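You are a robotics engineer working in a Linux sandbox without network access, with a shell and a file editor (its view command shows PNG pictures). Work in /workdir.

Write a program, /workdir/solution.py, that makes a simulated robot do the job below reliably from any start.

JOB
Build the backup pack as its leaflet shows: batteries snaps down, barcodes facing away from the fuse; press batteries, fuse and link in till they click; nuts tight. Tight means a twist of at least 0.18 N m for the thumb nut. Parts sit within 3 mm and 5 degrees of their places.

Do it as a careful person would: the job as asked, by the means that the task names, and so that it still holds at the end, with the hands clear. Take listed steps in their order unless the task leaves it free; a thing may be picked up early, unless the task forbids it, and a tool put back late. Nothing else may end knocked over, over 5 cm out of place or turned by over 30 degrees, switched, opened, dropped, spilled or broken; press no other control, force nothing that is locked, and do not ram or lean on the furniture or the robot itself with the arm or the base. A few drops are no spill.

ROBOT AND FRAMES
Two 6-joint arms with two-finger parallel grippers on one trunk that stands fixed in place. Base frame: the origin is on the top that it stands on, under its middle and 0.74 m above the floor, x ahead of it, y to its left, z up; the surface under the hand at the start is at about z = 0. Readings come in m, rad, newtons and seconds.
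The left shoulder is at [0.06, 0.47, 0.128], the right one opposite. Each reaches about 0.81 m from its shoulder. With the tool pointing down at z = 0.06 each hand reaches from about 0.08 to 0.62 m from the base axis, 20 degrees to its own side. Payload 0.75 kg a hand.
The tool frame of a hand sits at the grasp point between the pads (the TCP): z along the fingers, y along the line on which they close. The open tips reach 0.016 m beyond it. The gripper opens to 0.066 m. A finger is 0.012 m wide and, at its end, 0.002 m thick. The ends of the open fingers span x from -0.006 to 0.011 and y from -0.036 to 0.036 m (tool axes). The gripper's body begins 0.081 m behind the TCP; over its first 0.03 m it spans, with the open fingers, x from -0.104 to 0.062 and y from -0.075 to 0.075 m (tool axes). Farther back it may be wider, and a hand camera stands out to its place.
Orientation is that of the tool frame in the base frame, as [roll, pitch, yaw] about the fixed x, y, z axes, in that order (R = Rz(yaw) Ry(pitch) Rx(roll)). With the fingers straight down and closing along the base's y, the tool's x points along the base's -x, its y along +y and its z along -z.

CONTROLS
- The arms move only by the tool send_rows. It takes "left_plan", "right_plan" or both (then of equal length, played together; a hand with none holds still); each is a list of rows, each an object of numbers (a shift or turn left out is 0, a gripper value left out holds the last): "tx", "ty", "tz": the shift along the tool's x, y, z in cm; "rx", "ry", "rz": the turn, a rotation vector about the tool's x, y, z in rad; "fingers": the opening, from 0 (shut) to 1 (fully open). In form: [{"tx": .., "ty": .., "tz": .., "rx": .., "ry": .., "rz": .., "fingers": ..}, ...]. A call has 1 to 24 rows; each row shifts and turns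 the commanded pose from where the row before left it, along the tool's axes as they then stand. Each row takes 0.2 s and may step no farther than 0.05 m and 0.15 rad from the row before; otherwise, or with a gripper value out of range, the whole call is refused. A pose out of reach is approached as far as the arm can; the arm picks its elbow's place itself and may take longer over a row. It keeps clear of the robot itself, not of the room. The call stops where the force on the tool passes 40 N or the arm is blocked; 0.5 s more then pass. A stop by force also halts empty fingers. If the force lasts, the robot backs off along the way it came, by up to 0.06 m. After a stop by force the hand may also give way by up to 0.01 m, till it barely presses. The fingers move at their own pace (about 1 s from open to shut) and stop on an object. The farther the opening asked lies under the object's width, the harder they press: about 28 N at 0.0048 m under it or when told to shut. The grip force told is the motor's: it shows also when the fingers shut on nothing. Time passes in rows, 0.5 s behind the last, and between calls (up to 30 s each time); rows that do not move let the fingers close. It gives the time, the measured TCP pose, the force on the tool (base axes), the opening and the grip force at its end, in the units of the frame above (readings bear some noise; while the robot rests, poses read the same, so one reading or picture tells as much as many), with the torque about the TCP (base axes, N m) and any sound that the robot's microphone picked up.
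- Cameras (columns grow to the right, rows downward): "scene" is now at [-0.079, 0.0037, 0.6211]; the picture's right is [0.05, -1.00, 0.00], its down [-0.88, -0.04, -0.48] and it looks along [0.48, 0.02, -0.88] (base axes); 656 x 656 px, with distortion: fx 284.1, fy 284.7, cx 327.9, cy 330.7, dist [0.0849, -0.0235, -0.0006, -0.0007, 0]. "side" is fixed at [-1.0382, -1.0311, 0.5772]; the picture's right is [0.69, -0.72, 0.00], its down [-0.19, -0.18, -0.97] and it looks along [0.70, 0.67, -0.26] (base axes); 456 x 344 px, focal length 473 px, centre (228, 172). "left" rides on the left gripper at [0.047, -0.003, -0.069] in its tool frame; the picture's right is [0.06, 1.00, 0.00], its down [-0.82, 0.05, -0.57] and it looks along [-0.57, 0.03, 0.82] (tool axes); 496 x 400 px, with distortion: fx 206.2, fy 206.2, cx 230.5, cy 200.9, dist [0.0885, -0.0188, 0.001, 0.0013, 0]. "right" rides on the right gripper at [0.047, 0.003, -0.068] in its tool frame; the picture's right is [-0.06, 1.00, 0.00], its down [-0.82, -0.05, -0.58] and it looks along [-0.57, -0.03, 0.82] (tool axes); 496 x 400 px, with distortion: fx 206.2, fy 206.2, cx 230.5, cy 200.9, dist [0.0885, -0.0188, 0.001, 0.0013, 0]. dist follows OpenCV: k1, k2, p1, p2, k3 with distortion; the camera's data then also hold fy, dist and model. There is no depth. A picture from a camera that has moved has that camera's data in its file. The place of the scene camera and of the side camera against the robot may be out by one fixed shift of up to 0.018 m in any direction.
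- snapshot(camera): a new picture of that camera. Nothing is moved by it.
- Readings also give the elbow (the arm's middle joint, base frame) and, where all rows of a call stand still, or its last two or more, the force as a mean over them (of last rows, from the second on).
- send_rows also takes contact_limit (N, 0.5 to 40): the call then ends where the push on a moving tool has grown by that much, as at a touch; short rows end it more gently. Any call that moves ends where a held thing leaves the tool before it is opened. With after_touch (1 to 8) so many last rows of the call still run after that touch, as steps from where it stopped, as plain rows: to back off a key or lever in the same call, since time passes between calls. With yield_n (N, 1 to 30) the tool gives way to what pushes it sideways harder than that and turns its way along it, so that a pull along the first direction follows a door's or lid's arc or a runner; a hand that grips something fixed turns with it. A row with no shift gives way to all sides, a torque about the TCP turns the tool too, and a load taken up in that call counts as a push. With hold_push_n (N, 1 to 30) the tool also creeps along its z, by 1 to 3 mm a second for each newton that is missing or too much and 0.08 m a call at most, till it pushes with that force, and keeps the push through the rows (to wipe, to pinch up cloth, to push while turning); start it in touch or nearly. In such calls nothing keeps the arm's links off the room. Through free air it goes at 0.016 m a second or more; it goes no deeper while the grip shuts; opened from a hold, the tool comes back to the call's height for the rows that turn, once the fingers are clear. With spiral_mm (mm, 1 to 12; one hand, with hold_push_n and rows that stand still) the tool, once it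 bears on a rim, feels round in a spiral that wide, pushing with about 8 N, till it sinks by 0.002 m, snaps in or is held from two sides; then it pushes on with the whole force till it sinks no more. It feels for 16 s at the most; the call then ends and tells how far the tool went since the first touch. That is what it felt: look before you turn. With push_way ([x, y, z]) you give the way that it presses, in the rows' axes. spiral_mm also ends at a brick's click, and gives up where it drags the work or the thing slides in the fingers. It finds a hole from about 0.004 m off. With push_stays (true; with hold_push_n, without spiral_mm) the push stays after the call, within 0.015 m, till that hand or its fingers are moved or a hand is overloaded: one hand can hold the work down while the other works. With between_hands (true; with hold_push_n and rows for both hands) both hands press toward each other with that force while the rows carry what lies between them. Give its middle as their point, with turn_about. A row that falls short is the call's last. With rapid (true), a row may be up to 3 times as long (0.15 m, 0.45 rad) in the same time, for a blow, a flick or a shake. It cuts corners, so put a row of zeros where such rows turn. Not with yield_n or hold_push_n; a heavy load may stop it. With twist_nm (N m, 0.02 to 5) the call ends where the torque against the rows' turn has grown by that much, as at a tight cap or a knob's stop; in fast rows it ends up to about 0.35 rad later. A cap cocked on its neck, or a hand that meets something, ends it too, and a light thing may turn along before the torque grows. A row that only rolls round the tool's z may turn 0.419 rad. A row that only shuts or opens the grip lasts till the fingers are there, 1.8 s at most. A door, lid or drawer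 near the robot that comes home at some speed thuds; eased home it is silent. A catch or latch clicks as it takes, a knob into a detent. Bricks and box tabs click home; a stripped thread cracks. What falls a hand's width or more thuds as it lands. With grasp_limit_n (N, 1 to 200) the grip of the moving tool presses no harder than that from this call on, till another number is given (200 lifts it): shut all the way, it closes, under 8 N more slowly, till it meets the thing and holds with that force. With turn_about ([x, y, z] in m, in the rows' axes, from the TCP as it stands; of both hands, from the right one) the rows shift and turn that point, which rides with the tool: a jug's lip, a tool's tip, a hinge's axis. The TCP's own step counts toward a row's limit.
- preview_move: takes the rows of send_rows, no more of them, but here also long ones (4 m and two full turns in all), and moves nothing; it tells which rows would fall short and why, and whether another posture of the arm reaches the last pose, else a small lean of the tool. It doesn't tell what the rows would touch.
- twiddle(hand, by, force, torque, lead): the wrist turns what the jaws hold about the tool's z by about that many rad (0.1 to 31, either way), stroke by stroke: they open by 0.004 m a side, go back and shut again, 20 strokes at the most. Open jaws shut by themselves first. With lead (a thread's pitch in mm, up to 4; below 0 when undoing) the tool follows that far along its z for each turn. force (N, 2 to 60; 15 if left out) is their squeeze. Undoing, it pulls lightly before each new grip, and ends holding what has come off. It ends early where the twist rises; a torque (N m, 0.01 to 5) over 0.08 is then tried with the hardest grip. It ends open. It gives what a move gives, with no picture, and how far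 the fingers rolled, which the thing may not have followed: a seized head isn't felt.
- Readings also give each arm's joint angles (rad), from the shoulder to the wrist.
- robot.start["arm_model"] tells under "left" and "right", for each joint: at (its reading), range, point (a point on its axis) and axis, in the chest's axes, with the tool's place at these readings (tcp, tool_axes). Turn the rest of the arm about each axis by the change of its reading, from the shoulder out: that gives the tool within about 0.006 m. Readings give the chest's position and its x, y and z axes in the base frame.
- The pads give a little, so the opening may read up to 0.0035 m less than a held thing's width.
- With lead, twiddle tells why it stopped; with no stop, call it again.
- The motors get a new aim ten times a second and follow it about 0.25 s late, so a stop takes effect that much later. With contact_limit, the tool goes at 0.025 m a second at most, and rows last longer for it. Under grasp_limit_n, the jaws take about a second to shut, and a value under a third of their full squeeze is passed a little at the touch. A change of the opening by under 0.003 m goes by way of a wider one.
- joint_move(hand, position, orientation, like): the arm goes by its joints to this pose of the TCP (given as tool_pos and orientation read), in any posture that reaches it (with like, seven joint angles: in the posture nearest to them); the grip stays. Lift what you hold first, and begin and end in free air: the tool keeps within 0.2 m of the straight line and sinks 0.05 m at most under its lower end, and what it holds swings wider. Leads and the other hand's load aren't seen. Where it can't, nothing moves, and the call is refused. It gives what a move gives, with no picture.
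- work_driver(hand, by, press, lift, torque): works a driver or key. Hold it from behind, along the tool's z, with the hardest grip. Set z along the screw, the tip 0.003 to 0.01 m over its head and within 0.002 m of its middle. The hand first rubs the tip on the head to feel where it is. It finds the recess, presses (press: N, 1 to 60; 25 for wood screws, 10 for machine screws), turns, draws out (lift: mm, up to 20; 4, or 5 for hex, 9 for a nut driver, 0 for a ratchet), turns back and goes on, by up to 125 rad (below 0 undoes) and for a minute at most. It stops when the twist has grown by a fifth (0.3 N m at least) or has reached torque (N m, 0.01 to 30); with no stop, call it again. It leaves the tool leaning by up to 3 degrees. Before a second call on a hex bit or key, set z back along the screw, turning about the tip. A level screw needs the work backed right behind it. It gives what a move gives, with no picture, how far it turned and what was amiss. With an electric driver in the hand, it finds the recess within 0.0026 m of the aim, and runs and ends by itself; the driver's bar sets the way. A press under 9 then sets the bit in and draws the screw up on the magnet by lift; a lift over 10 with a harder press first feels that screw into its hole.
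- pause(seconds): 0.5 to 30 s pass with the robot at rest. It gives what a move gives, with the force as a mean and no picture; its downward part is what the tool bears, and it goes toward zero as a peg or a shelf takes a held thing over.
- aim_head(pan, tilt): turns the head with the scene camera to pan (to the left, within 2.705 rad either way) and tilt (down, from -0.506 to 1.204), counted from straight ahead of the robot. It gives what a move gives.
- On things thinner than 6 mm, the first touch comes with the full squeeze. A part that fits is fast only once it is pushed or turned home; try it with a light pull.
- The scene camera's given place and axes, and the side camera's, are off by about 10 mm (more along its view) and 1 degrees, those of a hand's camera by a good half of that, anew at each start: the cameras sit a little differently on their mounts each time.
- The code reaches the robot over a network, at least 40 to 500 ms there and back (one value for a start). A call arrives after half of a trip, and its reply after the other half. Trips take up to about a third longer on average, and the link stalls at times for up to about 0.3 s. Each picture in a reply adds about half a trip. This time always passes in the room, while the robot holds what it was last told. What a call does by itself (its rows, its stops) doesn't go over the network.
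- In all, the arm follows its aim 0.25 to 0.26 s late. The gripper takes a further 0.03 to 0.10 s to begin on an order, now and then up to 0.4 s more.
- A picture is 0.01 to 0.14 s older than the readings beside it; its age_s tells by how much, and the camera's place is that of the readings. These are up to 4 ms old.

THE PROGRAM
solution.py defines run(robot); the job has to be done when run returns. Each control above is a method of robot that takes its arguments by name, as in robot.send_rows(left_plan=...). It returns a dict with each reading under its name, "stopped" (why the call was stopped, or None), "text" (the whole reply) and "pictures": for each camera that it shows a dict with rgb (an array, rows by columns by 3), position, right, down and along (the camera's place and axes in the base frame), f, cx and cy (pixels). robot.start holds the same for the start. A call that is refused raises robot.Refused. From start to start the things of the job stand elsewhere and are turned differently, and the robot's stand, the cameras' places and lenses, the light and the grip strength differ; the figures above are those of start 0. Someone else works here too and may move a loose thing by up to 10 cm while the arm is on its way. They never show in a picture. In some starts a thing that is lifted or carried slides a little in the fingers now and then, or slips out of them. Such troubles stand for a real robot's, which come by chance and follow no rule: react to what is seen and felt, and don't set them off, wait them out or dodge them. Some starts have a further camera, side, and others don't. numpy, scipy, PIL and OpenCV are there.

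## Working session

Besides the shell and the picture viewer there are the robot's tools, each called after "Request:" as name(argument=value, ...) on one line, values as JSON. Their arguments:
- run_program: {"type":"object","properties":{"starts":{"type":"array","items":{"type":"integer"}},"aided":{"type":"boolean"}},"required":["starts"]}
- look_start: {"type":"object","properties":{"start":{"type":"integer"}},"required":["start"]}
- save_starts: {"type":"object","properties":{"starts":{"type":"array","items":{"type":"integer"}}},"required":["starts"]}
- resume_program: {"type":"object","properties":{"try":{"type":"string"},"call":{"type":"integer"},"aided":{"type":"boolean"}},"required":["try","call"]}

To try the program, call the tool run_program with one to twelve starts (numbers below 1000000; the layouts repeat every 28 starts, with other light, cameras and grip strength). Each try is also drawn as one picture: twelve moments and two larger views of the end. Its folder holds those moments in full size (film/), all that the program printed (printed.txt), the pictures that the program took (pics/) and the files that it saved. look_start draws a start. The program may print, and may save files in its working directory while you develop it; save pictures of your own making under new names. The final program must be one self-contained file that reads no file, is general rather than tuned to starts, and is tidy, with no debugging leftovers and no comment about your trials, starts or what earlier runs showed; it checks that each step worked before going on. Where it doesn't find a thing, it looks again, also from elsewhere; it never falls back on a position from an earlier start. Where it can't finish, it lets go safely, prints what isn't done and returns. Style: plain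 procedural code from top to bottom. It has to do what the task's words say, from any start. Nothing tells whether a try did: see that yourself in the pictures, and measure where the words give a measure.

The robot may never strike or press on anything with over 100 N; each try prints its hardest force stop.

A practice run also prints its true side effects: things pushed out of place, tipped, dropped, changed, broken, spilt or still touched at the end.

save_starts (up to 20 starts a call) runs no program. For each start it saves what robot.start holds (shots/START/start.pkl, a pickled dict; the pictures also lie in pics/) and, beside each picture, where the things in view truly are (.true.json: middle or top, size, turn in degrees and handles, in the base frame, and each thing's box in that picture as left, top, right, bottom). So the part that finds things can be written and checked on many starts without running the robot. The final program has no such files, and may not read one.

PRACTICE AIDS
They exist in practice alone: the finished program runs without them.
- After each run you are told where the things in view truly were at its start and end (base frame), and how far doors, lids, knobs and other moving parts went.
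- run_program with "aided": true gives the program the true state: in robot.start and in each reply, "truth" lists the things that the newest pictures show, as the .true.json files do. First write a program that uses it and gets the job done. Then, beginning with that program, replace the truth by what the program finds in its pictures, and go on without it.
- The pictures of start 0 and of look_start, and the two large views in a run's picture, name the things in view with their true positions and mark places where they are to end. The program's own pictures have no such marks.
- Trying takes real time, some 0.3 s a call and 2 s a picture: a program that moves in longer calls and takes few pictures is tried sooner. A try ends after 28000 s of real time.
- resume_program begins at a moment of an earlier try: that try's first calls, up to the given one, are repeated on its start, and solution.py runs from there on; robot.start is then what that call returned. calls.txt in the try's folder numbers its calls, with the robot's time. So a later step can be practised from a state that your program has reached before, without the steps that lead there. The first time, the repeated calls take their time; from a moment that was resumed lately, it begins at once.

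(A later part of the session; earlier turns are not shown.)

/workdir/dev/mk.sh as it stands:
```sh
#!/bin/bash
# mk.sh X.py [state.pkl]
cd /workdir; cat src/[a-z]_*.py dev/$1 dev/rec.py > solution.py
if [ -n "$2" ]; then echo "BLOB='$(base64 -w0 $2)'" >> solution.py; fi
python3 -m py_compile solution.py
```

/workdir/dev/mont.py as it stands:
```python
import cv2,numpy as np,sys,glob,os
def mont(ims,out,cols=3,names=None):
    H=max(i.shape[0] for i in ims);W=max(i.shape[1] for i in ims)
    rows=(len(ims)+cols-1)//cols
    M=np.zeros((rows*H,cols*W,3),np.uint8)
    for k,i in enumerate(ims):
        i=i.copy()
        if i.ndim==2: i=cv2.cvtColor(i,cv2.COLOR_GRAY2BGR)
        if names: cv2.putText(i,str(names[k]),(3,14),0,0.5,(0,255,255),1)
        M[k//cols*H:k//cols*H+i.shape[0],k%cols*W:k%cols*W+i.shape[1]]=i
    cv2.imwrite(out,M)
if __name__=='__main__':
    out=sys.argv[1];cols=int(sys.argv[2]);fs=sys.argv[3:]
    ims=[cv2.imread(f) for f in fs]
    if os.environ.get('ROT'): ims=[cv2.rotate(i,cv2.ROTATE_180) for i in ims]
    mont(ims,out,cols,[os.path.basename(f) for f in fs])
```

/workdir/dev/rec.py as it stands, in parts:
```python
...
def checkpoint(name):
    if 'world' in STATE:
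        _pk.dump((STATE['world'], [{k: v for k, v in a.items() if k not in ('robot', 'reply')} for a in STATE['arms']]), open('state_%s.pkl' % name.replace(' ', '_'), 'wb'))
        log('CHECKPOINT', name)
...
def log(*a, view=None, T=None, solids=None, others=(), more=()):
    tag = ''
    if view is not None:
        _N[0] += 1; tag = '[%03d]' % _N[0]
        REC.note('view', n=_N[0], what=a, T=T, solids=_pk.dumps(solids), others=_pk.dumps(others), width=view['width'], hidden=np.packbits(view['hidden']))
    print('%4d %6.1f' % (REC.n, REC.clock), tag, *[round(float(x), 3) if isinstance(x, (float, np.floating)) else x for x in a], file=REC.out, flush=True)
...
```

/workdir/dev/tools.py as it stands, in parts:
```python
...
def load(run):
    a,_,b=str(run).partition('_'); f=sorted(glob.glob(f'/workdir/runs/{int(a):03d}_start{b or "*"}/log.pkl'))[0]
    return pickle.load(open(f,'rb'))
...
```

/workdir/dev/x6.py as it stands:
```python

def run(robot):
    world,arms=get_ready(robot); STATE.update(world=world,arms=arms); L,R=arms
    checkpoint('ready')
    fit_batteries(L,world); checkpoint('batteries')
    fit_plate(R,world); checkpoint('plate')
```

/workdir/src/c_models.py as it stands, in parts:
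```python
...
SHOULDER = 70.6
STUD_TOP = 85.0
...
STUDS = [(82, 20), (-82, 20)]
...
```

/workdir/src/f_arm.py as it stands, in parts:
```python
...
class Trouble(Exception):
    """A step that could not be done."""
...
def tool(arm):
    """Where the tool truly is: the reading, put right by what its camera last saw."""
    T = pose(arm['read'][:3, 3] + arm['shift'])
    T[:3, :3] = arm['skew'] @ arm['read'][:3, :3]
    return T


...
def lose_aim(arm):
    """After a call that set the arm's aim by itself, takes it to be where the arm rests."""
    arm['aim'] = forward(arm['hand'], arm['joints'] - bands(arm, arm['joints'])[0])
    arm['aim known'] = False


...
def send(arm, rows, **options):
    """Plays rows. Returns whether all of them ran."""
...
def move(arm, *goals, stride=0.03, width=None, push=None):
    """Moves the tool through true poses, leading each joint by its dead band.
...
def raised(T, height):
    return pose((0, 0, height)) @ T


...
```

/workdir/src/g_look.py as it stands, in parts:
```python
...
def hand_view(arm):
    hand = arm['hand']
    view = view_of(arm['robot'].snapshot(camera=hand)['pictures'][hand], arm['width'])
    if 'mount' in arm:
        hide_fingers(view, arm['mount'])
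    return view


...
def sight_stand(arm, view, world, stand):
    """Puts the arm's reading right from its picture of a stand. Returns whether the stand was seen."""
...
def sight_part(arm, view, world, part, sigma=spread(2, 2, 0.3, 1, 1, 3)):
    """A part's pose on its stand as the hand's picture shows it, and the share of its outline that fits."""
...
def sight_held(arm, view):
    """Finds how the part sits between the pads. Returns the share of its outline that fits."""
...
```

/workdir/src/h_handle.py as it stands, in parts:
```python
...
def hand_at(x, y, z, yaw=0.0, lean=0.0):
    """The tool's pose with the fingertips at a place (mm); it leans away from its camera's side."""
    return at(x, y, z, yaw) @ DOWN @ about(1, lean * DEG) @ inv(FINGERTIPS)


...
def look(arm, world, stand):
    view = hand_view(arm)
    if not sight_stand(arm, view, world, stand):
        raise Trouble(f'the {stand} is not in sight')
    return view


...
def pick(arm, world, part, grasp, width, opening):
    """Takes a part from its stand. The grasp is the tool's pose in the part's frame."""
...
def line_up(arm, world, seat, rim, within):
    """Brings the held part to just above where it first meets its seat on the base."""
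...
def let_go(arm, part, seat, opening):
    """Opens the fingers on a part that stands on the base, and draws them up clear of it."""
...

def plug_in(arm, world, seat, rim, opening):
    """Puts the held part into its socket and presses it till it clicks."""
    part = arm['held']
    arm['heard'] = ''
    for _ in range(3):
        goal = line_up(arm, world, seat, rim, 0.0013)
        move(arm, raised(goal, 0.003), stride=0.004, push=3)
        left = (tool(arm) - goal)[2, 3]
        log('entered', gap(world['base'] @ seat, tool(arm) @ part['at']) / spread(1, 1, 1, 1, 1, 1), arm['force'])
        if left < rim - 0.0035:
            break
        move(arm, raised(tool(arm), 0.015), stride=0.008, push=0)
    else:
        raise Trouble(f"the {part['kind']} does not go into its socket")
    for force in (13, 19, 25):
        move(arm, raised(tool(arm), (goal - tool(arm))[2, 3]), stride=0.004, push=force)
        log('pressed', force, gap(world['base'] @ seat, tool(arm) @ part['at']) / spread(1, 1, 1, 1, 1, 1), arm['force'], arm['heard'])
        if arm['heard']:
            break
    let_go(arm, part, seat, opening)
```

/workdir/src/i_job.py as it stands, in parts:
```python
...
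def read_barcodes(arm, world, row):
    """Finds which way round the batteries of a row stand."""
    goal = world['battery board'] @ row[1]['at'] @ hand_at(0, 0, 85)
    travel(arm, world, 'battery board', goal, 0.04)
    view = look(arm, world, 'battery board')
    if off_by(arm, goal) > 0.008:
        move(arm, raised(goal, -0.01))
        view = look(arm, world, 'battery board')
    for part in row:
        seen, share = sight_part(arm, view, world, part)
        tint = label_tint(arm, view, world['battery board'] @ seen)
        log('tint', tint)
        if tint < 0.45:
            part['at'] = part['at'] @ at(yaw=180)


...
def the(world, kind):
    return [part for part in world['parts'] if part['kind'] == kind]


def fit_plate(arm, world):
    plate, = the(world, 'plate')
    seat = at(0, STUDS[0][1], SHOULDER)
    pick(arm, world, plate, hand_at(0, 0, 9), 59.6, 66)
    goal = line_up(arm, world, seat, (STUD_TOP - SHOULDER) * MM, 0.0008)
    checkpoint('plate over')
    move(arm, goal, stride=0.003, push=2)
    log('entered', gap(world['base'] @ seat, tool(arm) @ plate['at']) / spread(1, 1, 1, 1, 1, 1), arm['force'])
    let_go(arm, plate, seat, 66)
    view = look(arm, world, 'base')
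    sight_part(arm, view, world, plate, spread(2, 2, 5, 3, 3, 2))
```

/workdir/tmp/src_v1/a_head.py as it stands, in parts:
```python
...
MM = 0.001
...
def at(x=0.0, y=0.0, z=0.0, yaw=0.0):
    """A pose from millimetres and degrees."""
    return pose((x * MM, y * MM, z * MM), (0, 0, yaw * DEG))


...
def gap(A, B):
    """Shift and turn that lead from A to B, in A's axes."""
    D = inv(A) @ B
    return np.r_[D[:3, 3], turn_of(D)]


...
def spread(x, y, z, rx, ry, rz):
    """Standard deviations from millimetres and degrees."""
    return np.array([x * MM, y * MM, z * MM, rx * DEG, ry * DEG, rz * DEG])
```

```bash
cd /workdir; sed -n '20,200p' runs/014_start4/log.txt | cut -c1-300 | grep -v settle
```

```text
  22   25.8  CHECKPOINT picked
  24   29.0 [008] held battery 1.0 51 [-0.09  0.14  0.41 -0.06 -0.65  0.05]
  24   29.0 [009] sight base 0.962 409 [18.88 -9.89 -0.55 -1.03 -0.28  0.37]
  26   30.7 [010] held battery 0.961 49 [-0.02 -0.05  0.01  0.1  -0.05 -0.05]
  26   30.7 [011] sight base 0.971 461 [-0.76  0.13 -0.13  0.06  0.17  0.02]
  28   33.3  touch (2.5, 0) [ 2.44 -0.   10.4  -0.07 -0.03  0.03] [-0.1  0.4  3.7]
  29   42.5   > send_rows stopped in row 3 (left hand): it sank and bears again, or is held from two sides; the commanded pose is now the measured one ['the left tool went since the first touch: [-0.0004, 0.002, -0.0053]', 'stopped in row 3 (left hand): it sank and bears again, or is held from two s
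  29   42.5  spiral 5 4 [ 0.69  0.1   5.3  -0.08 -0.26 -0.19] [-0.6  0.2  1. ]
  30   42.5 [012] held battery 0.898 44 [-0.19  0.02  0.14 -0.08 -0.78  0.05]
  30   42.5 [013] sight base 0.941 434 [ 0.29 -0.37  0.17  0.02 -0.1  -0.05]
  30   42.5  seen [ 0.34  1.18  4.97  0.67 -0.09 -0.2 ] [-0.6  0.2  1. ]
  34   46.7 [014] held battery 1.0 49 [ 0.06 -0.03 -0.06  0.01  0.08 -0.04]
  34   46.7 [015] sight base 0.953 464 [-0.15  0.21 -0.2  -0.05  0.21  0.05]
  36   49.3  touch (0, 2.5) [-0.96  2.99 10.21 -0.14  0.1   0.21] [-0.4  1.4  3.6]
  37   58.2   > send_rows stopped in row 3 (left hand): it sank and bears again, or is held from two sides; the commanded pose is now the measured one ['the left tool went since the first touch: [-0.0016, -0.0002, -0.0057]', 'stopped in row 3 (left hand): it sank and bears again, or is held from two
  37   58.2  spiral 5 4 [-0.18  1.72  4.8   0.1  -0.76  0.35] [-0.1 -0.3 -0.4]
  38   58.2 [016] held battery 0.94 47 [ 0.16 -0.1  -0.31  0.05  0.6  -0.09]
  38   58.2 [017] sight base 0.947 447 [-0.2   0.01  0.22  0.1  -0.03 -0.12]
  38   58.2  seen [ 0.08  1.21  4.82 -0.6  -0.77  0.55] [-0.1 -0.3 -0.4]
  42   62.4 [018] held battery 1.0 52 [ 1.1   0.18  1.4  -0.04 -0.89 -0.  ]
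  42   62.4 [019] sight base 0.983 470 [ 0.15 -0.02  0.   -0.02 -0.02  0.11]
  44   65.2  touch (-2.5, 0) [-2.1  -0.54 12.08  0.06 -0.25 -0.08] [-0.7  0.7  8.3]
  45   78.2   > send_rows stopped in row 3 (left hand): it sank and bears again, or is held from two sides; the commanded pose is now the measured one ['the left tool went since the first touch: [0.0019, -0.003, -0.0073]', 'stopped in row 3 (left hand): it sank and bears again, or is held from two s
  45   78.2  spiral 5 4 [ 0.08  0.35  4.63 -0.53  0.88 -0.79] [ 0.2 -0.3  4.3]
  46   78.2 [020] held battery 0.981 51 [-0.25  0.05 -0.06 -0.1  -0.32  0.03]
  46   78.2 [021] sight base 0.931 444 [-0.25  0.08 -0.43  0.1   0.1   0.03]
  46   78.2  seen [ 0.21  0.79  5.03 -0.31  0.87 -0.87] [ 0.2 -0.3  4.3]
  50   82.4 [022] held battery 1.0 52 [ 0.05 -0.04  0.02  0.1   0.21 -0.02]
  50   82.4 [023] sight base 0.985 450 [ 0.31  0.13  0.28 -0.1  -0.05  0.  ]
  52   85.2  touch (0, -2.5) [ 0.06 -2.6  10.68 -0.23  0.04 -0.02] [0.8 1.7 8.7]
  53  102.0   > send_rows None ['the left tool went since the first touch: [0.002, 0.0007, -0.0055]']
  53  102.0  spiral 5 4 [-0.45 -0.51  5.5  -0.54  0.08 -0.81] [-1.6  0.6  0. ]
  54  102.0 [024] held battery 0.962 50 [-0.22 -0.03  0.24 -0.04 -1.35  0.02]
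  54  102.0 [025] sight base 0.95 452 [-0.5  -0.03 -0.14  0.05  0.04 -0.05]
  54  102.0  seen [ 0.01  0.66  5.34  0.76  0.07 -0.78] [-1.6  0.6  0. ]
  58  106.4 [026] held battery 0.98 50 [-0.    0.06  0.09  0.04  0.18 -0.02]
  58  106.4 [027] sight base 0.985 464 [-0.07  0.11 -0.13  0.02  0.12  0.07]
  60  109.2  touch (2, 2) [ 2.84  2.37 11.41  0.02 -0.24 -0.06] [-0.3  0.1  7. ]
  61  126.2   > send_rows None ['the left tool went since the first touch: [-0.0015, 0.0019, -0.0066]']
  61  126.2  spiral 8 4 [ 0.13  1.37  4.81  0.02  0.04 -0.13] [0.1 1.7 3.6]
  62  126.2 [028] held battery 0.942 49 [ 0.13 -0.04 -0.28 -0.02  0.77  0.  ]
  62  126.2 [029] sight base 0.936 436 [ 0.01 -0.04 -0.17  0.1  -0.08 -0.1 ]
  62  126.2  seen [ 0.11  0.83  5.2  -0.85  0.14 -0.03] [0.1 1.7 3.6]
  66  130.3 [030] held battery 1.0 52 [ 0.03  0.04 -0.03 -0.02  0.28  0.01]
  66  130.3 [031] sight base 0.991 459 [ 0.41  0.04  0.35 -0.09 -0.06  0.04]
  68  132.9  touch (-3, -3) [-3.15 -2.63 11.58 -0.19 -0.08 -0.26] [-0.4  0.6  6.9]
  69  148.4   > send_rows stopped in row 3 (left hand): it sank and bears again, or is held from two sides; the commanded pose is now the measured one ['the left tool went since the first touch: [0.0006, -0.0028, -0.0056]', 'stopped in row 3 (left hand): it sank and bears again, or is held from two 
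  69  148.4  spiral 8 4 [ 0.16 -1.8   5.89  1.18 -0.21  1.01] [-1.   1.2  0. ]
  70  148.4 [032] held battery 0.94 47 [-0.51 -0.07  0.33 -0.   -2.4  -0.01]
  70  148.4 [033] sight base 0.956 458 [ 0.15 -0.47 -0.13 -0.   -0.14 -0.02]
  70  148.4  seen [ 0.1   0.79  5.72  3.58 -0.04  1.04] [-1.   1.2  0. ]
  74  152.6 [034] held battery 1.0 50 [ 0.03 -0.03  0.03  0.07  0.07 -0.  ]
  74  152.6 [035] sight base 0.966 455 [-0.95  0.73 -0.12  0.02  0.36  0.13]
  76  155.3  touch (0, 3) [ 0.32  2.68 10.64 -0.04  0.05 -0.02] [0.7 0.6 4.6]
  77  164.2   > send_rows stopped in row 3 (left hand): it sank and bears again, or is held from two sides; the commanded pose is now the measured one ['the left tool went since the first touch: [-0.0021, 0.0005, -0.0067]', 'stopped in row 3 (left hand): it sank and bears again, or is held from two 
  77  164.2  spiral 4 6 [ 0.21  1.19  4.13  0.27 -0.84  0.79] [-0.7  0.2  0.2]
  78  164.2 [036] held battery 0.92 46 [ 0.05 -0.05 -0.2   0.02  0.42 -0.02]
  78  164.2 [037] sight base 0.913 422 [ 0.15 -0.11 -0.1   0.05 -0.02 -0.07]
  78  164.2  seen [ 0.09  1.    4.39 -0.2  -0.84  0.88] [-0.7  0.2  0.2]
  82  168.4 [038] held battery 1.0 50 [-0.04  0.1   0.07  0.02  0.34  0.02]
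  82  168.4 [039] sight base 0.976 439 [ 0.35 -0.11 -0.   -0.01 -0.06  0.05]
  84  171.1  touch (3, -2) [ 3.29 -2.28 11.18 -0.04 -0.02  0.11] [0.9 0.7 4.9]
  85  187.9   > send_rows None ['the left tool went since the first touch: [-0.0021, 0.0013, -0.0017]']
  85  187.9  spiral 6 14 [ 1.4  -4.15  9.39 -0.23 -0.21 -0.39] [-2.2  3.5 10. ]
  86  187.9 [040] held battery 1.0 49 [-0.68 -0.02 -0.25 -0.02 -0.88  0.  ]
  86  187.9 [041] sight base 0.958 414 [-0.35  0.03 -0.02  0.14 -0.06 -0.07]
  86  187.9  seen [ 1.75 -2.8   9.52  0.5  -0.13 -0.32] [-2.2  3.5 10. ]
```

```bash
cd /workdir; python3 - <<'E'
import re
h=open('src/h_handle.py').read()
i=h.index('def plug_in')
h=h[:i]+'''def height_over(arm, goal):
    return (tool(arm) - goal)[2, 3]


def enter(arm, world, seat, rim, depth):
    """Gets the held part over its rim, `depth` deep at least. Returns the tool's pose at the seat."""
    part = arm['held']
    for _ in range(4):
        goal = line_up(arm, world, seat, rim, 0.0013)
        move(arm, raised(goal, rim - depth - 0.002), stride=0.003, push=1)
        log('entered', gap(world['base'] @ seat, tool(arm) @ part['at']) / spread(1, 1, 1, 1, 1, 1), arm['force'])
        if height_over(arm, goal) > rim - depth:
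            send(arm, [{}] * 3, hold_push_n=5, spiral_mm=5)
            lose_aim(arm)
            log('spiral', gap(world['base'] @ seat, tool(arm) @ part['at']) / spread(1, 1, 1, 1, 1, 1), arm['force'])
        if height_over(arm, goal) <= rim - depth:
            return goal
        move(arm, raised(tool(arm), 0.015), stride=0.008, push=0)
    raise Trouble(f"the {part['kind']} does not go into its place")


def plug_in(arm, world, seat, rim, opening):
    """Puts the held part into its socket and presses it till it clicks."""
    part = arm['held']
    arm['heard'] = ''
    goal = enter(arm, world, seat, rim, 0.003)
    for force in (13, 19, 25):
        move(arm, raised(tool(arm), -height_over(arm, goal)), stride=0.004, push=force)
        log('pressed', force, gap(world['base'] @ seat, tool(arm) @ part['at']) / spread(1, 1, 1, 1, 1, 1), arm['force'], arm['heard'])
        if arm['heard']:
            break
    v = hand_view(arm); sight_held(arm, v); sight_stand(arm, v, world, 'base')
    log('SEATED', part['kind'], seat[:2, 3] * 1000, gap(world['base'] @ seat, tool(arm) @ part['at']) / spread(1, 1, 1, 1, 1, 1))
    let_go(arm, part, seat, opening)
'''
open('src/h_handle.py','w').write(h)
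j=open('src/i_job.py').read()
i=j.index('def fit_plate')
j=j[:i]+'''def fit_plate(arm, world):
    plate, = the(world, 'plate')
    seat = at(0, STUDS[0][1], SHOULDER)
    pick(arm, world, plate, hand_at(0, 0, 9), 59.6, 66)
    checkpoint('plate picked')
    goal = enter(arm, world, seat, (STUD_TOP - SHOULDER) * MM, 0.005)
    move(arm, raised(tool(arm), -height_over(arm, goal)), stride=0.003, push=3)
    log('down', gap(world['base'] @ seat, tool(arm) @ plate['at']) / spread(1, 1, 1, 1, 1, 1), arm['force'])
    let_go(arm, plate, seat, 66)
    view = look(arm, world, 'base')
    sight_part(arm, view, world, plate, spread(2, 2, 5, 3, 3, 2))
'''
open('src/i_job.py','w').write(j)
E
sed -i 's/if tint < 0.45/if tint < 0.33/' src/i_job.py
dev/mk.sh x6.py
```

```text
(no output)
```

Request:
run_program(starts=[4,11], aided=true)

```text
start 4: the program crashed; ended at 150 s after 97 calls; force stops 0; side effects: pack battery is still touched; picture: runs/015_start4/film.png
truly, at the start (base frame, m): backup pack base middle [0.172, 0.007, 0.043], turned -78.0 degrees; clamp plate middle [0.179, -0.235, 0.028], turned -93.0 degrees; backup battery middle [0.194, 0.347, 0.032], turned -88.0 degrees; backup battery middle [0.196, 0.287, 0.032], turned 92.0 degrees; backup battery middle [0.198, 0.227, 0.032], turned -88.0 degrees; backup battery middle [0.139, 0.345, 0.032], turned 92.0 degrees; backup battery middle [0.141, 0.285, 0.032], turned -88.0 degrees; backup battery middle [0.143, 0.225, 0.032], turned -88.0 degrees; thumb nut middle [0.112, -0.262, 0.016], turned 87.0 degrees; thumb nut middle [0.11, -0.309, 0.016], turned 87.0 degrees; fuse carrier middle [0.117, -0.162, 0.025], turned -93.0 degrees; link plug middle [0.114, -0.214, 0.027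], turned 87.0 degrees; backup pack leaflet middle [0.39, 0.035, 0.133], turned -88.0 degrees; clamp board middle [0.146, -0.233, 0.009], turned -93.0 degrees; battery board middle [0.161, 0.286, 0.011], turned -88.0 degrees; vacuum head leaflet middle [0.621, 0.02, 0.133], turned -90.0 degrees
truly, at the end (base frame, m): backup pack base middle [0.172, 0.007, 0.043], turned -78.0 degrees; clamp plate middle [0.179, -0.235, 0.028], turned -93.0 degrees; backup battery middle [0.221, -0.028, 0.045], turned -78.0 degrees; backup battery middle [0.212, 0.015, 0.045], turned -79.0 degrees; backup battery middle [0.203, 0.059, 0.045], turned -78.0 degrees; backup battery middle [0.139, 0.345, 0.032], turned 92.0 degrees; backup battery middle [0.171, 0.006, 0.045], turned -79.0 degrees; backup battery middle [0.164, 0.046, 0.051], turned -78.0 degrees; thumb nut middle [0.112, -0.262, 0.016], turned 87.0 degrees; thumb nut middle [0.11, -0.309, 0.016], turned 87.0 degrees; fuse carrier middle [0.117, -0.162, 0.025], turned -93.0 degrees; link plug middle [0.114, -0.214, 0.027], turned 87.0 degrees; clamp board middle [0.146, -0.233, 0.009], turned -93.0 degrees; backup pack leaflet middle [0.39, 0.035, 0.133], turned -88.0 degrees; teal t-shirt middle [0.365, -0.481, 0.011], its own corners (two of the hem, then the upper outer ends) [[0.485, -0.457, 0.013], [0.483, -0.522, 0.009], [0.397, -0.551, 0.009], [0.398, -0.408, 0.011]], the middle of its top edge [0.49, -0.478, 0.008], 28% lying open; battery board middle [0.161, 0.286, 0.011], turned -88.0 degrees
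Traceback (most recent call last):
  File "solution.py", line 1057, in run
    _run(REC)
    ~~~~^^^^^
  File "solution.py", line 1005, in run
    fit_batteries(L,world); checkpoint('batteries')
    ~~~~~~~~~~~~~^^^^^^^^^
  File "solution.py", line 981, in fit_batteries
    fit_battery(arm, world, row[k], SOCKETS[first + 2 - k])
    ~~~~~~~~~~~^^^^^^^^^^^^^^^^^^^^^^^^^^^^^^^^^^^^^^^^^^^^
  File "solution.py", line 972, in fit_battery
    plug_in(arm, world, at(*socket, DECK), 0.0117, width + 8)
    ~~~~~~~^^^^^^^^^^^^^^^^^^^^^^^^^^^^^^^^^^^^^^^^^^^^^^^^^^
  File "solution.py", line 904, in plug_in
    goal = enter(arm, world, seat, rim, 0.003)
  File "solution.py", line 887, in enter
    goal = line_up(arm, world, seat, rim, 0.0013)
  File "solution.py", line 856, in line_up
    raise Trouble(f"the {part['kind']} has slipped out of the fingers")
<run_path>.Trouble: the battery has slipped out of the fingers

start 11: the program crashed; ended at 215 s after 113 calls; force stops 0; side effects: none; picture: runs/015_start11/film.png
truly, at the start (base frame, m): backup pack base middle [0.165, 0.055, 0.043], turned -93.0 degrees; clamp plate middle [0.172, -0.235, 0.028], turned -90.0 degrees; backup battery middle [0.184, 0.366, 0.032], turned -85.0 degrees; backup battery middle [0.19, 0.306, 0.032], turned 95.0 degrees; backup battery middle [0.195, 0.247, 0.032], turned -85.0 degrees; backup battery middle [0.129, 0.361, 0.032], turned 95.0 degrees; backup battery middle [0.135, 0.301, 0.032], turned -85.0 degrees; backup battery middle [0.141, 0.242, 0.032], turned -85.0 degrees; thumb nut middle [0.107, -0.266, 0.016], turned 90.0 degrees; thumb nut middle [0.108, -0.313, 0.016], turned 90.0 degrees; fuse carrier middle [0.106, -0.166, 0.025], turned -90.0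 degrees; link plug middle [0.107, -0.218, 0.027], turned 90.0 degrees; teal t-shirt middle [0.365, -0.481, 0.011], its own corners (two of the hem, then the upper outer ends) [[0.485, -0.457, 0.013], [0.483, -0.522, 0.009], [0.397, -0.551, 0.009], [0.398, -0.408, 0.011]], the middle of its top edge [0.49, -0.478, 0.008], 28% lying open; yellow t-shirt middle [0.315, 0.519, 0.011], its own corners (two of the hem, then the upper outer ends) [[0.435, 0.543, 0.013], [0.433, 0.478, 0.009], [0.347, 0.449, 0.009], [0.348, 0.592, 0.011]], the middle of its top edge [0.44, 0.522, 0.008], 27% lying open; box leaflet middle [0.621, -0.412, 0.133], turned -90.0 degrees; battery board middle [0.155, 0.303, 0.011], turned -85.0 degrees
truly, at the end (base frame, m): backup pack base middle [0.165, 0.055, 0.043], turned -93.0 degrees; clamp plate middle [0.172, -0.235, 0.028], turned -90.0 degrees; backup battery middle [0.204, 0.01, 0.045], turned -93.0 degrees; backup battery middle [0.207, 0.053, 0.045], turned -93.0 degrees; backup battery middle [0.209, 0.097, 0.045], turned -93.0 degrees; backup battery middle [0.129, 0.362, 0.032], turned 95.0 degrees; backup battery middle [0.164, 0.055, 0.045], turned -93.0 degrees; backup battery middle [0.167, 0.1, 0.045], turned -93.0 degrees; thumb nut middle [0.107, -0.266, 0.016], turned 90.0 degrees; thumb nut middle [0.108, -0.313, 0.016], turned 90.0 degrees; fuse carrier middle [0.106, -0.166, 0.025], turned -90.0 degrees; link plug middle [0.107, -0.218, 0.027], turned 90.0 degrees; battery board middle [0.155, 0.304, 0.011], turned -85.0 degrees; clamp board middle [0.139, -0.236, 0.009], turned -90.0 degrees; teal t-shirt middle [0.365, -0.481, 0.011], its own corners (two of the hem, then the upper outer ends) [[0.485, -0.457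, 0.013], [0.483, -0.522, 0.009], [0.397, -0.551, 0.009], [0.398, -0.408, 0.011]], the middle of its top edge [0.49, -0.478, 0.008], 28% lying open; yellow t-shirt middle [0.315, 0.519, 0.011], its own corners (two of the hem, then the upper outer ends) [[0.435, 0.543, 0.013], [0.433, 0.478, 0.009], [0.347, 0.449, 0.009], [0.348, 0.592, 0.011]], the middle of its top edge [0.44, 0.522, 0.008], 27% lying open
Traceback (most recent call last):
  File "solution.py", line 1057, in run
    _run(REC)
    ~~~~^^^^^
  File "solution.py", line 1005, in run
    fit_batteries(L,world); checkpoint('batteries')
    ~~~~~~~~~~~~~^^^^^^^^^
  File "solution.py", line 981, in fit_batteries
    fit_battery(arm, world, row[k], SOCKETS[first + 2 - k])
    ~~~~~~~~~~~^^^^^^^^^^^^^^^^^^^^^^^^^^^^^^^^^^^^^^^^^^^^
  File "solution.py", line 971, in fit_battery
    pick(arm, world, part, grasp, width, opening)
    ~~~~^^^^^^^^^^^^^^^^^^^^^^^^^^^^^^^^^^^^^^^^^
  File "solution.py", line 835, in pick
    settle(arm, raised(goal, above + 0.003), (opening - width) / 2 * MM - 0.0015)
    ~~~~~~^^^^^^^^^^^^^^^^^^^^^^^^^^^^^^^^^^^^^^^^^^^^^^^^^^^^^^^^^^^^^^^^^^^^^^^
  File "solution.py", line 622, in settle
    raise Trouble(f"the {arm['hand']} hand can't get to its place")
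<run_path>.Trouble: the left hand can't get to its place
```

```bash
cd /workdir; for s in 4 11; do grep -E "entered|spiral|SEATED|pressed|>" runs/015_start$s/log.txt | cut -c1-200; tail -12 runs/015_start$s/log.txt | cut -c1-400; done
cat > dev/rd.py <<'E'
"""rd.py run first last [hand]: readings"""
import sys; sys.path.insert(0,'/workdir/dev')
from tools import *
L=load(sys.argv[1]); k=0; h=(sys.argv[4:] or ['left'])[0]
for n,kw,r in L[1:]:
    if n=='note': continue
    k+=1
    if int(sys.argv[2])<=k<=int(sys.argv[3]) and h+'_tool_pos' in r: print(k,n,r['clock'],r[h+'_tool_pos'],r[h+'_orientation'],'w',r[h+'_grip_width'],r[h+'_grasp_force'],r[h+'_contact_force'], len(kw.get(h+'_plan',[])), r.get('heard') or '', (r.get('stopped') or '')[:90])
E
python3 dev/rd.py 15_4 86 99
```

```text
  29   37.1  entered [ 0.21 -0.73  9.6   0.05 -0.06  0.04] [-1.4  1.6  4.4]
  30   49.3   > send_rows stopped in row 3 (left hand): it sank and bears again, or is held from two sides; the commanded pose is now the measured one ['the left tool went since the first touch: [0.00
  30   49.3  spiral [ 0.44 -0.66  2.8  -0.06  1.14 -0.03] [ 0.5  0.6 -0.1]
  31   51.1   > send_rows None ['heard: snap']
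  31   51.1  pressed 13 [ 0.15 -0.7   0.41  0.05  1.09 -0.1 ] [-1.5  2.6 16.8] snap
  32   51.1  SEATED battery [ 0. 41.] [-0.1   0.26  1.09  0.7   1.09 -0.05]
  50   77.0  entered [-0.06  0.61  8.3   0.05 -0.08  0.02] [-0.1  0.8  3.7]
  51   79.2   > send_rows None ['heard: snap']
  51   79.2  pressed 13 [-0.06  0.55 -0.89 -0.    0.03  0.02] [ 0.   0.6 15.5] snap
  52   79.2  SEATED battery [-44.  41.] [-0.    0.62 -0.7  -0.32  0.12  0.18]
  65   99.5  entered [-0.08 -0.01  8.32 -0.12  0.04  0.18] [0.1 0.4 3.7]
  66  101.7   > send_rows None ['heard: snap']
  66  101.7  pressed 13 [-0.22 -0.05 -0.48 -0.23 -0.02  0.3 ] [-0.8  1.5 15.2] snap
  67  101.7  SEATED battery [44. 41.] [ 0.14  0.11 -0.62 -0.21  0.06  0.2 ]
  82  122.4  entered [ 0.67 -0.69  9.29 -0.08  0.04  0.06] [-0.4  0.4  9.3]
  83  131.2   > send_rows stopped in row 3 (left hand): it sank and bears again, or is held from two sides; the commanded pose is now the measured one ['the left tool went since the first touch: [0.00
  83  131.2  spiral [ 0.06  0.07  2.88  0.13  0.95 -0.37] [-0.4  0.8  2.2]
  84  133.0   > send_rows None ['heard: snap']
  84  133.0  pressed 13 [-0.19  0.33 -1.12  0.13  0.95 -0.37] [ 0.   2.3 13.2] snap
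  85  133.0  SEATED battery [ 0. -1.] [-0.    0.5  -0.64  0.27  0.91 -0.38]
  83  131.2  spiral [ 0.06  0.07  2.88  0.13  0.95 -0.37] [-0.4  0.8  2.2]
  84  133.0   > send_rows None ['heard: snap']
  84  133.0  pressed 13 [-0.19  0.33 -1.12  0.13  0.95 -0.37] [ 0.   2.3 13.2] snap
  85  133.0 [036] held battery 0.735 36 [-0.22  0.08 -0.01 -0.07 -0.16  0.06]
  85  133.0 [037] sight base 0.926 378 [-0.35  0.16 -0.46  0.03  0.1  -0.05]
  85  133.0  SEATED battery [ 0. -1.] [-0.    0.5  -0.64  0.27  0.91 -0.38]
  88  136.6  CHECKPOINT battery4
  92  141.6 [038] sight battery board 0.926 277 [ 0.54 -1.55 -0.67 -0.12 -0.04  0.06]
  92  141.6 [039] part battery 1.0 48 [ 0.06  0.05 -0.02 -0.02 -0.1   0.25]
  93  142.9  settle [ 0.5   0.28  0.73  0.01 -0.05  0.36]
  94  144.3  at grasp [ 0.44 -0.83 -0.37 -0.11  0.06  0.19] [0.  0.  1.3]
  95  145.5  gripped 25.1 [ 0.72 -0.22  0.63  0.06  0.    0.19] [ 0.  -0.6  7.2]
  29   45.9  entered [ 0.83  0.49 10.76  0.2  -0.14 -0.12] [ 0.   1.1 11.3]
  30   62.8   > send_rows stopped in row 3 (left hand): it sank and bears again, or is held from two sides; the commanded pose is now the measured one ['the left tool went since the first touch: [-0.0
  30   62.8  spiral [ 0.48 -1.17  2.19 -1.24  0.08  0.  ] [-0.6 -0.1  0.6]
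  31   64.9   > send_rows None ['heard: snap']
  31   64.9  pressed 13 [ 0.29 -1.38  0.09 -1.24  0.08  0.  ] [ 0.1  2.1 15.3] snap
  32   64.9  SEATED battery [ 0. 41.] [-0.06  0.04  0.77 -0.15  0.22  0.27]
  50   96.8  entered [-0.05  0.82  8.08  0.2   0.19 -0.03] [-0.3  0.2  4.9]
  51   99.3   > send_rows None ['heard: snap']
  51   99.3  pressed 13 [-0.02  0.54 -0.41  0.09  0.3   0.02] [-1.2  2.5 13. ] snap
  52   99.3  SEATED battery [-44.  41.] [-0.03  0.75 -0.4  -0.23  0.15  0.13]
  67  126.2  entered [-0.39  0.26  8.72  0.21 -0.14 -0.12] [0.1 1.4 3.9]
  68  143.3   > send_rows None ['the left tool went since the first touch: [0.0005, -0.0018, -0.0064]']
  68  143.3  spiral [ 0.99  0.63  2.44 -0.21  0.48  0.25] [ 1.1 -3.1  4.7]
  69  145.4   > send_rows None ['heard: snap']
  69  145.4  pressed 13 [ 0.11  0.22 -0.97 -0.04  0.37  0.26] [ 1.3  0.  13.3] snap
  70  145.4  SEATED battery [44. 41.] [ 0.    0.72 -0.99 -0.4   0.2   0.38]
  88  174.8  entered [ 0.11 -0.25  8.34 -0.09  0.15 -0.09] [-0.4  0.8  3.2]
  89  177.3   > send_rows None ['heard: snap']
  89  177.3  pressed 13 [ 0.27 -0.34 -0.76 -0.09  0.21 -0.09] [ 0.1  0.4 10.8] snap
  90  177.3  SEATED battery [ 0. -1.] [ 0.65  5.98 -1.47  7.1  -0.   -0.07]
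 103  198.9  entered [-0.17  0.27  8.02  0.08 -0.15  0.07] [-0.2 -0.3  2. ]
 104  201.4   > send_rows None ['heard: snap']
 104  201.4  pressed 13 [ 0.15  0.29 -1.78  0.08 -0.04  0.18] [-0.3  0.3 10.5] snap
 105  201.4  SEATED battery [-44.  -1.] [-0.02  0.57 -0.6  -0.07  0.08  0.21]
 111  212.7   > send_rows None ["left hand out of reach, approached as far as the arm can: row 2 (row 2: the arm would meet the robot's body; short by 0.004 m and 0.0 rad)"]
 113  214.4   > send_rows None ["left hand out of reach, approached as far as the arm can: row 1 (row 1: the arm would meet the robot's body; short by 0.013 m and 0.017 rad)"]
 104  201.4   > send_rows None ['heard: snap']
 104  201.4  pressed 13 [ 0.15  0.29 -1.78  0.08 -0.04  0.18] [-0.3  0.3 10.5] snap
 105  201.4 [042] held battery 0.721 31 [-0.   -0.01 -0.02  0.05  0.14 -0.02]
 105  201.4 [043] sight base 0.972 388 [ 0.26 -0.36 -1.04  0.01 -0.16 -0.01]
 105  201.4  SEATED battery [-44.  -1.] [-0.02  0.57 -0.6  -0.07  0.08  0.21]
 108  206.2  CHECKPOINT battery3
 110  210.8 [044] sight battery board 0.897 234 [  3.43 -11.    -1.45  -0.96  -0.53  -0.59]
 110  210.8 [045] part battery 1.0 37 [-0.07 -0.04 -0.01 -0.04 -0.01  0.19]
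 111  212.7   > send_rows None ["left hand out of reach, approached as far as the arm can: row 2 (row 2: the arm would meet the robot's body; short by 0.004 m and 0.0 rad)"]
 112  212.7 [046] sight battery board 0.924 257 [-0.25 -0.49 -0.11 -0.25 -0.21 -0.03]
 112  212.7 [047] part battery 1.0 45 [ 0.06 -0.04 -0.01 -0.02 -0.2  -0.11]
 113  214.4   > send_rows None ["left hand out of reach, approached as far as the arm can: row 1 (row 1: the arm would meet the robot's body; short by 0.013 m and 0.017 rad)"]
86 send_rows 134.2 [0.1682, -0.0031, 0.0651] [-3.119, 0.009, -2.871] w 0.0252 23.9 [0.9, 0.3, 3.0] 2  
87 send_rows 135.2 [0.1686, -0.0034, 0.0651] [-3.117, 0.011, -2.873] w 0.034 0.0 [-0.5, -1.6, 0.3] 1  
88 send_rows 136.6 [0.1682, -0.002, 0.0972] [-3.119, 0.011, -2.871] w 0.034 0.0 [0.1, -0.2, -1.2] 4  
89 send_rows 137.8 [0.1678, -0.0004, 0.1161] [-3.12, 0.011, -2.871] w 0.034 0.1 [-0.5, 0.1, -0.6] 3  
90 joint_move 138.6 [0.168, -0.0013, 0.1162] [-3.117, 0.011, -2.871] w 0.034 0.2 [0.5, -1.1, -0.4] 0  
91 send_rows 141.6 [0.1442, 0.2156, 0.0909] [-3.11, 0.042, -3.047] w 0.0385 0.1 [-0.6, 0.7, 1.2] 12  
93 send_rows 142.9 [0.1417, 0.2165, 0.0744] [-3.107, 0.04, -3.049] w 0.0385 0.1 [0.2, -0.6, 0.6] 3  
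94 send_rows 144.3 [0.1418, 0.2154, 0.054] [-3.109, 0.038, -3.046] w 0.0385 0.1 [0.0, 0.0, 1.3] 4  
95 send_rows 145.5 [0.1415, 0.216, 0.053] [-3.106, 0.039, -3.046] w 0.0251 23.6 [0.0, -0.6, 7.2] 1  
96 send_rows 146.9 [0.1418, 0.2151, 0.0756] [-3.103, 0.039, -3.051] w 0.0251 23.9 [0.9, 0.1, -1.0] 4  
97 send_rows 150.0 [0.1548, 0.0406, 0.0935] [-3.105, 0.026, -2.868] w 0.0001 18.5 [0.1, 0.4, 6.0] 12  
```

```bash
cd /workdir; cat dev/x4.py dev/x5.py; python3 dev/rd.py 15_11 108 114; for r in 010_start4 011_start20 012_start4; do echo $r; ls runs/$r; head -c 2500 runs/$r/printed.txt;  done
```

```text
HAND = np.array([[0, -1, 0, 0], [-1, 0, 0, 0.0025], [0, 0, -1, 0], [0, 0, 0, 1.0]])
def run(robot):
    rng=np.random.default_rng(1)
    L,R=new_arm(robot,'left'),new_arm(robot,'right')
    move(R,upright(0.28,-0.3,-90*DEG,0.2)@HAND)
    arm=L
    def show(tag,q0): log(tag,'q3 %.2f'%arm['joints'][2],'dq',(arm['joints']-q0)*1000,'err',(arm['joints']-inverse('left',arm['aim']))*1000)
    for y in(0.05,-0.04,-0.075):
        P=upright(0.17,y,-90*DEG,0.16)@HAND
        move(arm,pose((0,0,0.01))@P)
        r=robot.joint_move(hand=arm['hand'],position=P[:3,3].tolist(),orientation=Rotation.from_matrix(P[:3,:3]).as_euler('xyz').tolist())
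        q0=arm['joints'];take_reading(arm,r); arm['aim']=P.copy(); show('jm',q0)
        for rows in([1.5,1.5],[0],[0,0,0,0],[.5],[.5],[.5],[.5],[0,0],[-1,-1,-1,-1],[0,0,0],[.4]*6,[0,0],[.1]*4,[.1]*4,[.1]*4,[-2,-2]):
            q0=arm['joints']
            aims=[];A=arm['aim']
            for z in rows: A=A@at(0,0,z*10); aims.append(A)
            send(arm,rows_through(arm,aims)); show(str(rows)[:14].ljust(14),q0)

import re
HAND = np.array([[0, -1, 0, 0], [-1, 0, 0, 0.0025], [0, 0, -1, 0], [0, 0, 0, 1.0]])
def run(robot):
    L,R=new_arm(robot,'left'),new_arm(robot,'right')
    def test(arm,T,show=False):
        d=unit(np.array([0.06,-0.47*SIDE[arm['hand']],0])-T[:3,3]*[1,1,0])
        A,B=pose(-0.05*d)@T,pose(0.04*d)@T
        rows=[dict(zip(('tx', 'ty', 'tz', 'rx', 'ry', 'rz'), (s * [100, 100, 100, 1, 1, 1]).tolist())) for s in(gap(arm['aim'],A),gap(A,B))]
        t=robot._r.preview_move(**{arm['hand']+'_plan':rows})['text']
        if show: print(t)
        if 'short' not in t: return '  >40'
        if 'row 1' in t: return '  bad'
        return '%5.0f'%(40-1000*float(re.search(r'short by ([\d.]+)',t)[1]))
    leans=range(-45,46,15); print(list(leans))
    for yaw,w in((90,0.025),(-90,0.025),(0,0.034),(180,0.034)):
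        move(L,upright(0.22,0.27,(-90+yaw)*DEG,0.17)@HAND,width=w)
        for x,y,z in[(0.139,0.368,0.054),(0.139,0.368,0.062),(0.129,0.361,0.054),(0.194,0.366,0.054)]:
            print(yaw,x,y,z,''.join(test(L,upright(x,y,(-90+yaw)*DEG,z)@HAND@pose(turn=(0,a*DEG,0)),a==0 and x==0.129) for a in leans))
    for yaw in(0,45,90,-90,-45):
        move(R,upright(0.22,-0.27,(-90+yaw)*DEG,0.17)@HAND,width=0.036)
        for x,y,z in[(0.068,-0.316,0.0275),(0.093,-0.324,0.0275),(0.145,-0.339,0.0275)]:
            print('R',yaw,x,y,z,''.join(test(R,upright(x,y,(-90+yaw)*DEG,z)@HAND@pose(turn=(0,a*DEG,0))) for a in(-15,0,15)))
108 send_rows 206.2 [0.1761, 0.1052, 0.1021] [3.103, -0.028, 3.053] w 0.0345 0.1 [0.6, -0.3, -1.8] 4  
109 send_rows 210.8 [0.1352, 0.375, 0.1065] [-3.14, -0.388, -1.522] w 0.0263 0.0 [-0.7, -0.3, 0.7] 18  
111 send_rows 212.7 [0.1293, 0.3718, 0.0943] [3.135, -0.4, -1.524] w 0.0263 0.2 [1.4, 0.9, 7.5] 3  
113 send_rows 214.4 [0.1294, 0.3714, 0.0941] [3.136, -0.403, -1.529] w 0.0263 0.1 [0.4, -0.4, 6.6] 3  
010_start4
calls.txt
film.png
log.pkl
printed.txt
solution.py
right hand would fall short: row 1, 2 (row 1: the arm would meet the robot's body; short by 0.033 m and 0.0 rad; no clear posture reaches the last pose from here; it does with the tool turned by [-0.524, 0.0, 0.0] rad about the base axes)
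[-120, -100, -80, -60, -40, -20, 0, 20, 40, 60, 80, 100, 120]
right 0.07 -0.32 X..XXXXXX...X
right 0.07 -0.33 XXXXXXXXXX..X
right 0.1 -0.335 XXXXXXXXX..XX
right 0.14 -0.35 X.XXXXXXX..XX
right 0.07 -0.28 .............
left 0.13 0.37 XXX.XXXXXXXXX
left 0.125 0.38 XXXXXXXXXXXXX
left 0.185 0.38 XX.....XXXXX.
lean about tool x 0.07 -0.33 ['XXXXXXXXX']
lean about tool y 0.07 -0.33 ['XXXXX', 'XXXXX', 'XXXXX', 'XXXXX', 'XX...']
lean about tool x 0.1 -0.335 ['XXXXXXXXX']
lean about tool y 0.1 -0.335 ['..XXX', 'XXXXX', 'XXXXX', 'XXXX.', 'XX...']
011_start20
calls.txt
film.png
log.pkl
printed.txt
solution.py
[-45, -36, -27, -18, -9, 0, 9, 18, 27, 36, 45]
0 0.141 0.35 XXXXXXXXXXX
0 0.131 0.368 XXXXXXXXXXX
0 0.125 0.376 XXXXXXXXXXX
0 0.185 0.376 XXXX.......
0 0.125 0.316 XXX........
-90 0.141 0.35 XXXX.......
-90 0.131 0.368 XXXXXXXXXXX
-90 0.125 0.376 XXXXXXXXXXX
-90 0.185 0.376 XXXXXXX....
-90 0.125 0.316 XX.........
90 0.141 0.35 ......XXXXX
90 0.131 0.368 XXXXXXXXXXX
90 0.125 0.376 XXXXXXXXXXX
90 0.185 0.376 ...XXXXXXXX
90 0.125 0.316 .......XXXX
180 0.141 0.35 XXXXXXXXXXX
180 0.131 0.368 XXXXXXXXXXX
180 0.125 0.376 XXXXXXXXXXX
180 0.185 0.376 ......XXXXX
180 0.125 0.316 ........XXX
012_start4
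calls.txt
film.png
log.pkl
printed.txt
solution.py
[-45, -30, -15, 0, 15, 30, 45]
90 0.139 0.368 0.054    -4    1   -6  -15  -27  -50  bad
90 0.139 0.368 0.062    -4    1   -3  -11  -20  -33  bad
left hand would fall short: row 2 (row 2: the arm would meet the robot's body; short by 0.049 m and 0.0 rad; no clear posture reaches the last pose from here)
90 0.129 0.361 0.054     0    4    1   -9  -22  bad  bad
90 0.194 0.366 0.054    34   30   25   18    8   -2   -9
-90 0.139 0.368 0.054   bad  -40  -19   -7    1    1   -3
-90 0.139 0.368 0.062   bad  -24  -13   -4    1   -1   -4
left hand would fall short: row 2 (row 2: the arm would meet the robot's body; short by 0.041 m and 0.0 rad; no clear posture reaches the last pose from here)
-90 0.129 0.361 0.054   bad  -34  -12   -1    7    3    0
-90 0.194 0.366 0.054    -8   -2   14   22   27   34   34
0 0.139 0.368 0.054   -45  -40  -29  -22  -16  -11   -8
0 0.139 0.368 0.062   -45  -31  -23  -17  -13   -9   -8
left hand would fall short: row 2 (row 2: the arm would meet the robot's body; short by 0.06 m and 0.0 rad; no clear posture reaches the last pose from here)
0 0.129 0.361 0.054   -36  -34  -27  -20  -16  -11   -8
0 0.194 0.366 0.054   -15   -5   14   23   30   33   32
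180 0.139 0.368 0.054   -11  -13  -19  -26  -33  -40  -45
180 0.139 0.368 0.062    -9  -12  -16  -20  -27  -35  -45
left hand would fall short: row 2 (row 2: the arm would meet the robot's body; short by 0.063 m and 0.0 rad; no clear posture reaches the last pose from here)
180 0.129 0.361 0.054   -11  -13  -19  -23  -29  -33  -35
180 0.194 0.366 0.054    30   33   26   18    7  -24  -39
R 0 0.068 -0.316 0.0275     0    0    2
R 0 0.093 -0.324 0.0275    -6   -2    3
R 0 0.145 -0.339 0.0275    -9   -6    1
R 45 0.068 -0.316 0.0275    -7    8   19
R 45 0.093 -0.324 0.0275   -19    1   12
R 45 0.145 -0.339 0.0275   -18   12   26
R 90 0.068 -0.316 0.0275   -26   19   33
R 90 0.093 -0.324 0.0275   -21   10   25
R 90 0.145 -0.339 0.0275   -18   11   26
R -90 0.068 -0.316 0.0275   bad  bad  -50
R -90 0.093 -0.324 0.0275    20   -4  -51
R -90 0.145 -0.339 0.0275    23    5   -9
R -45 0.068 -0.316 0.0275     2   -6  -12
R -45 0.093 -0.324 0.0275     1   -4  -12
R -45 0.145 -0.339 0.0275    -2   -6   -8
```

```bash
cd /workdir; python3 - <<'E'
import cv2
i=cv2.imread('shots/11/pics/000_scene.png')
c=i[250:470,20:300]
cv2.imwrite('tmp/m.png',cv2.resize((255*(c/255.)**0.6).astype('uint8'),None,fx=4,fy=4,interpolation=cv2.INTER_CUBIC))
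E
```

```text
(no output)
```

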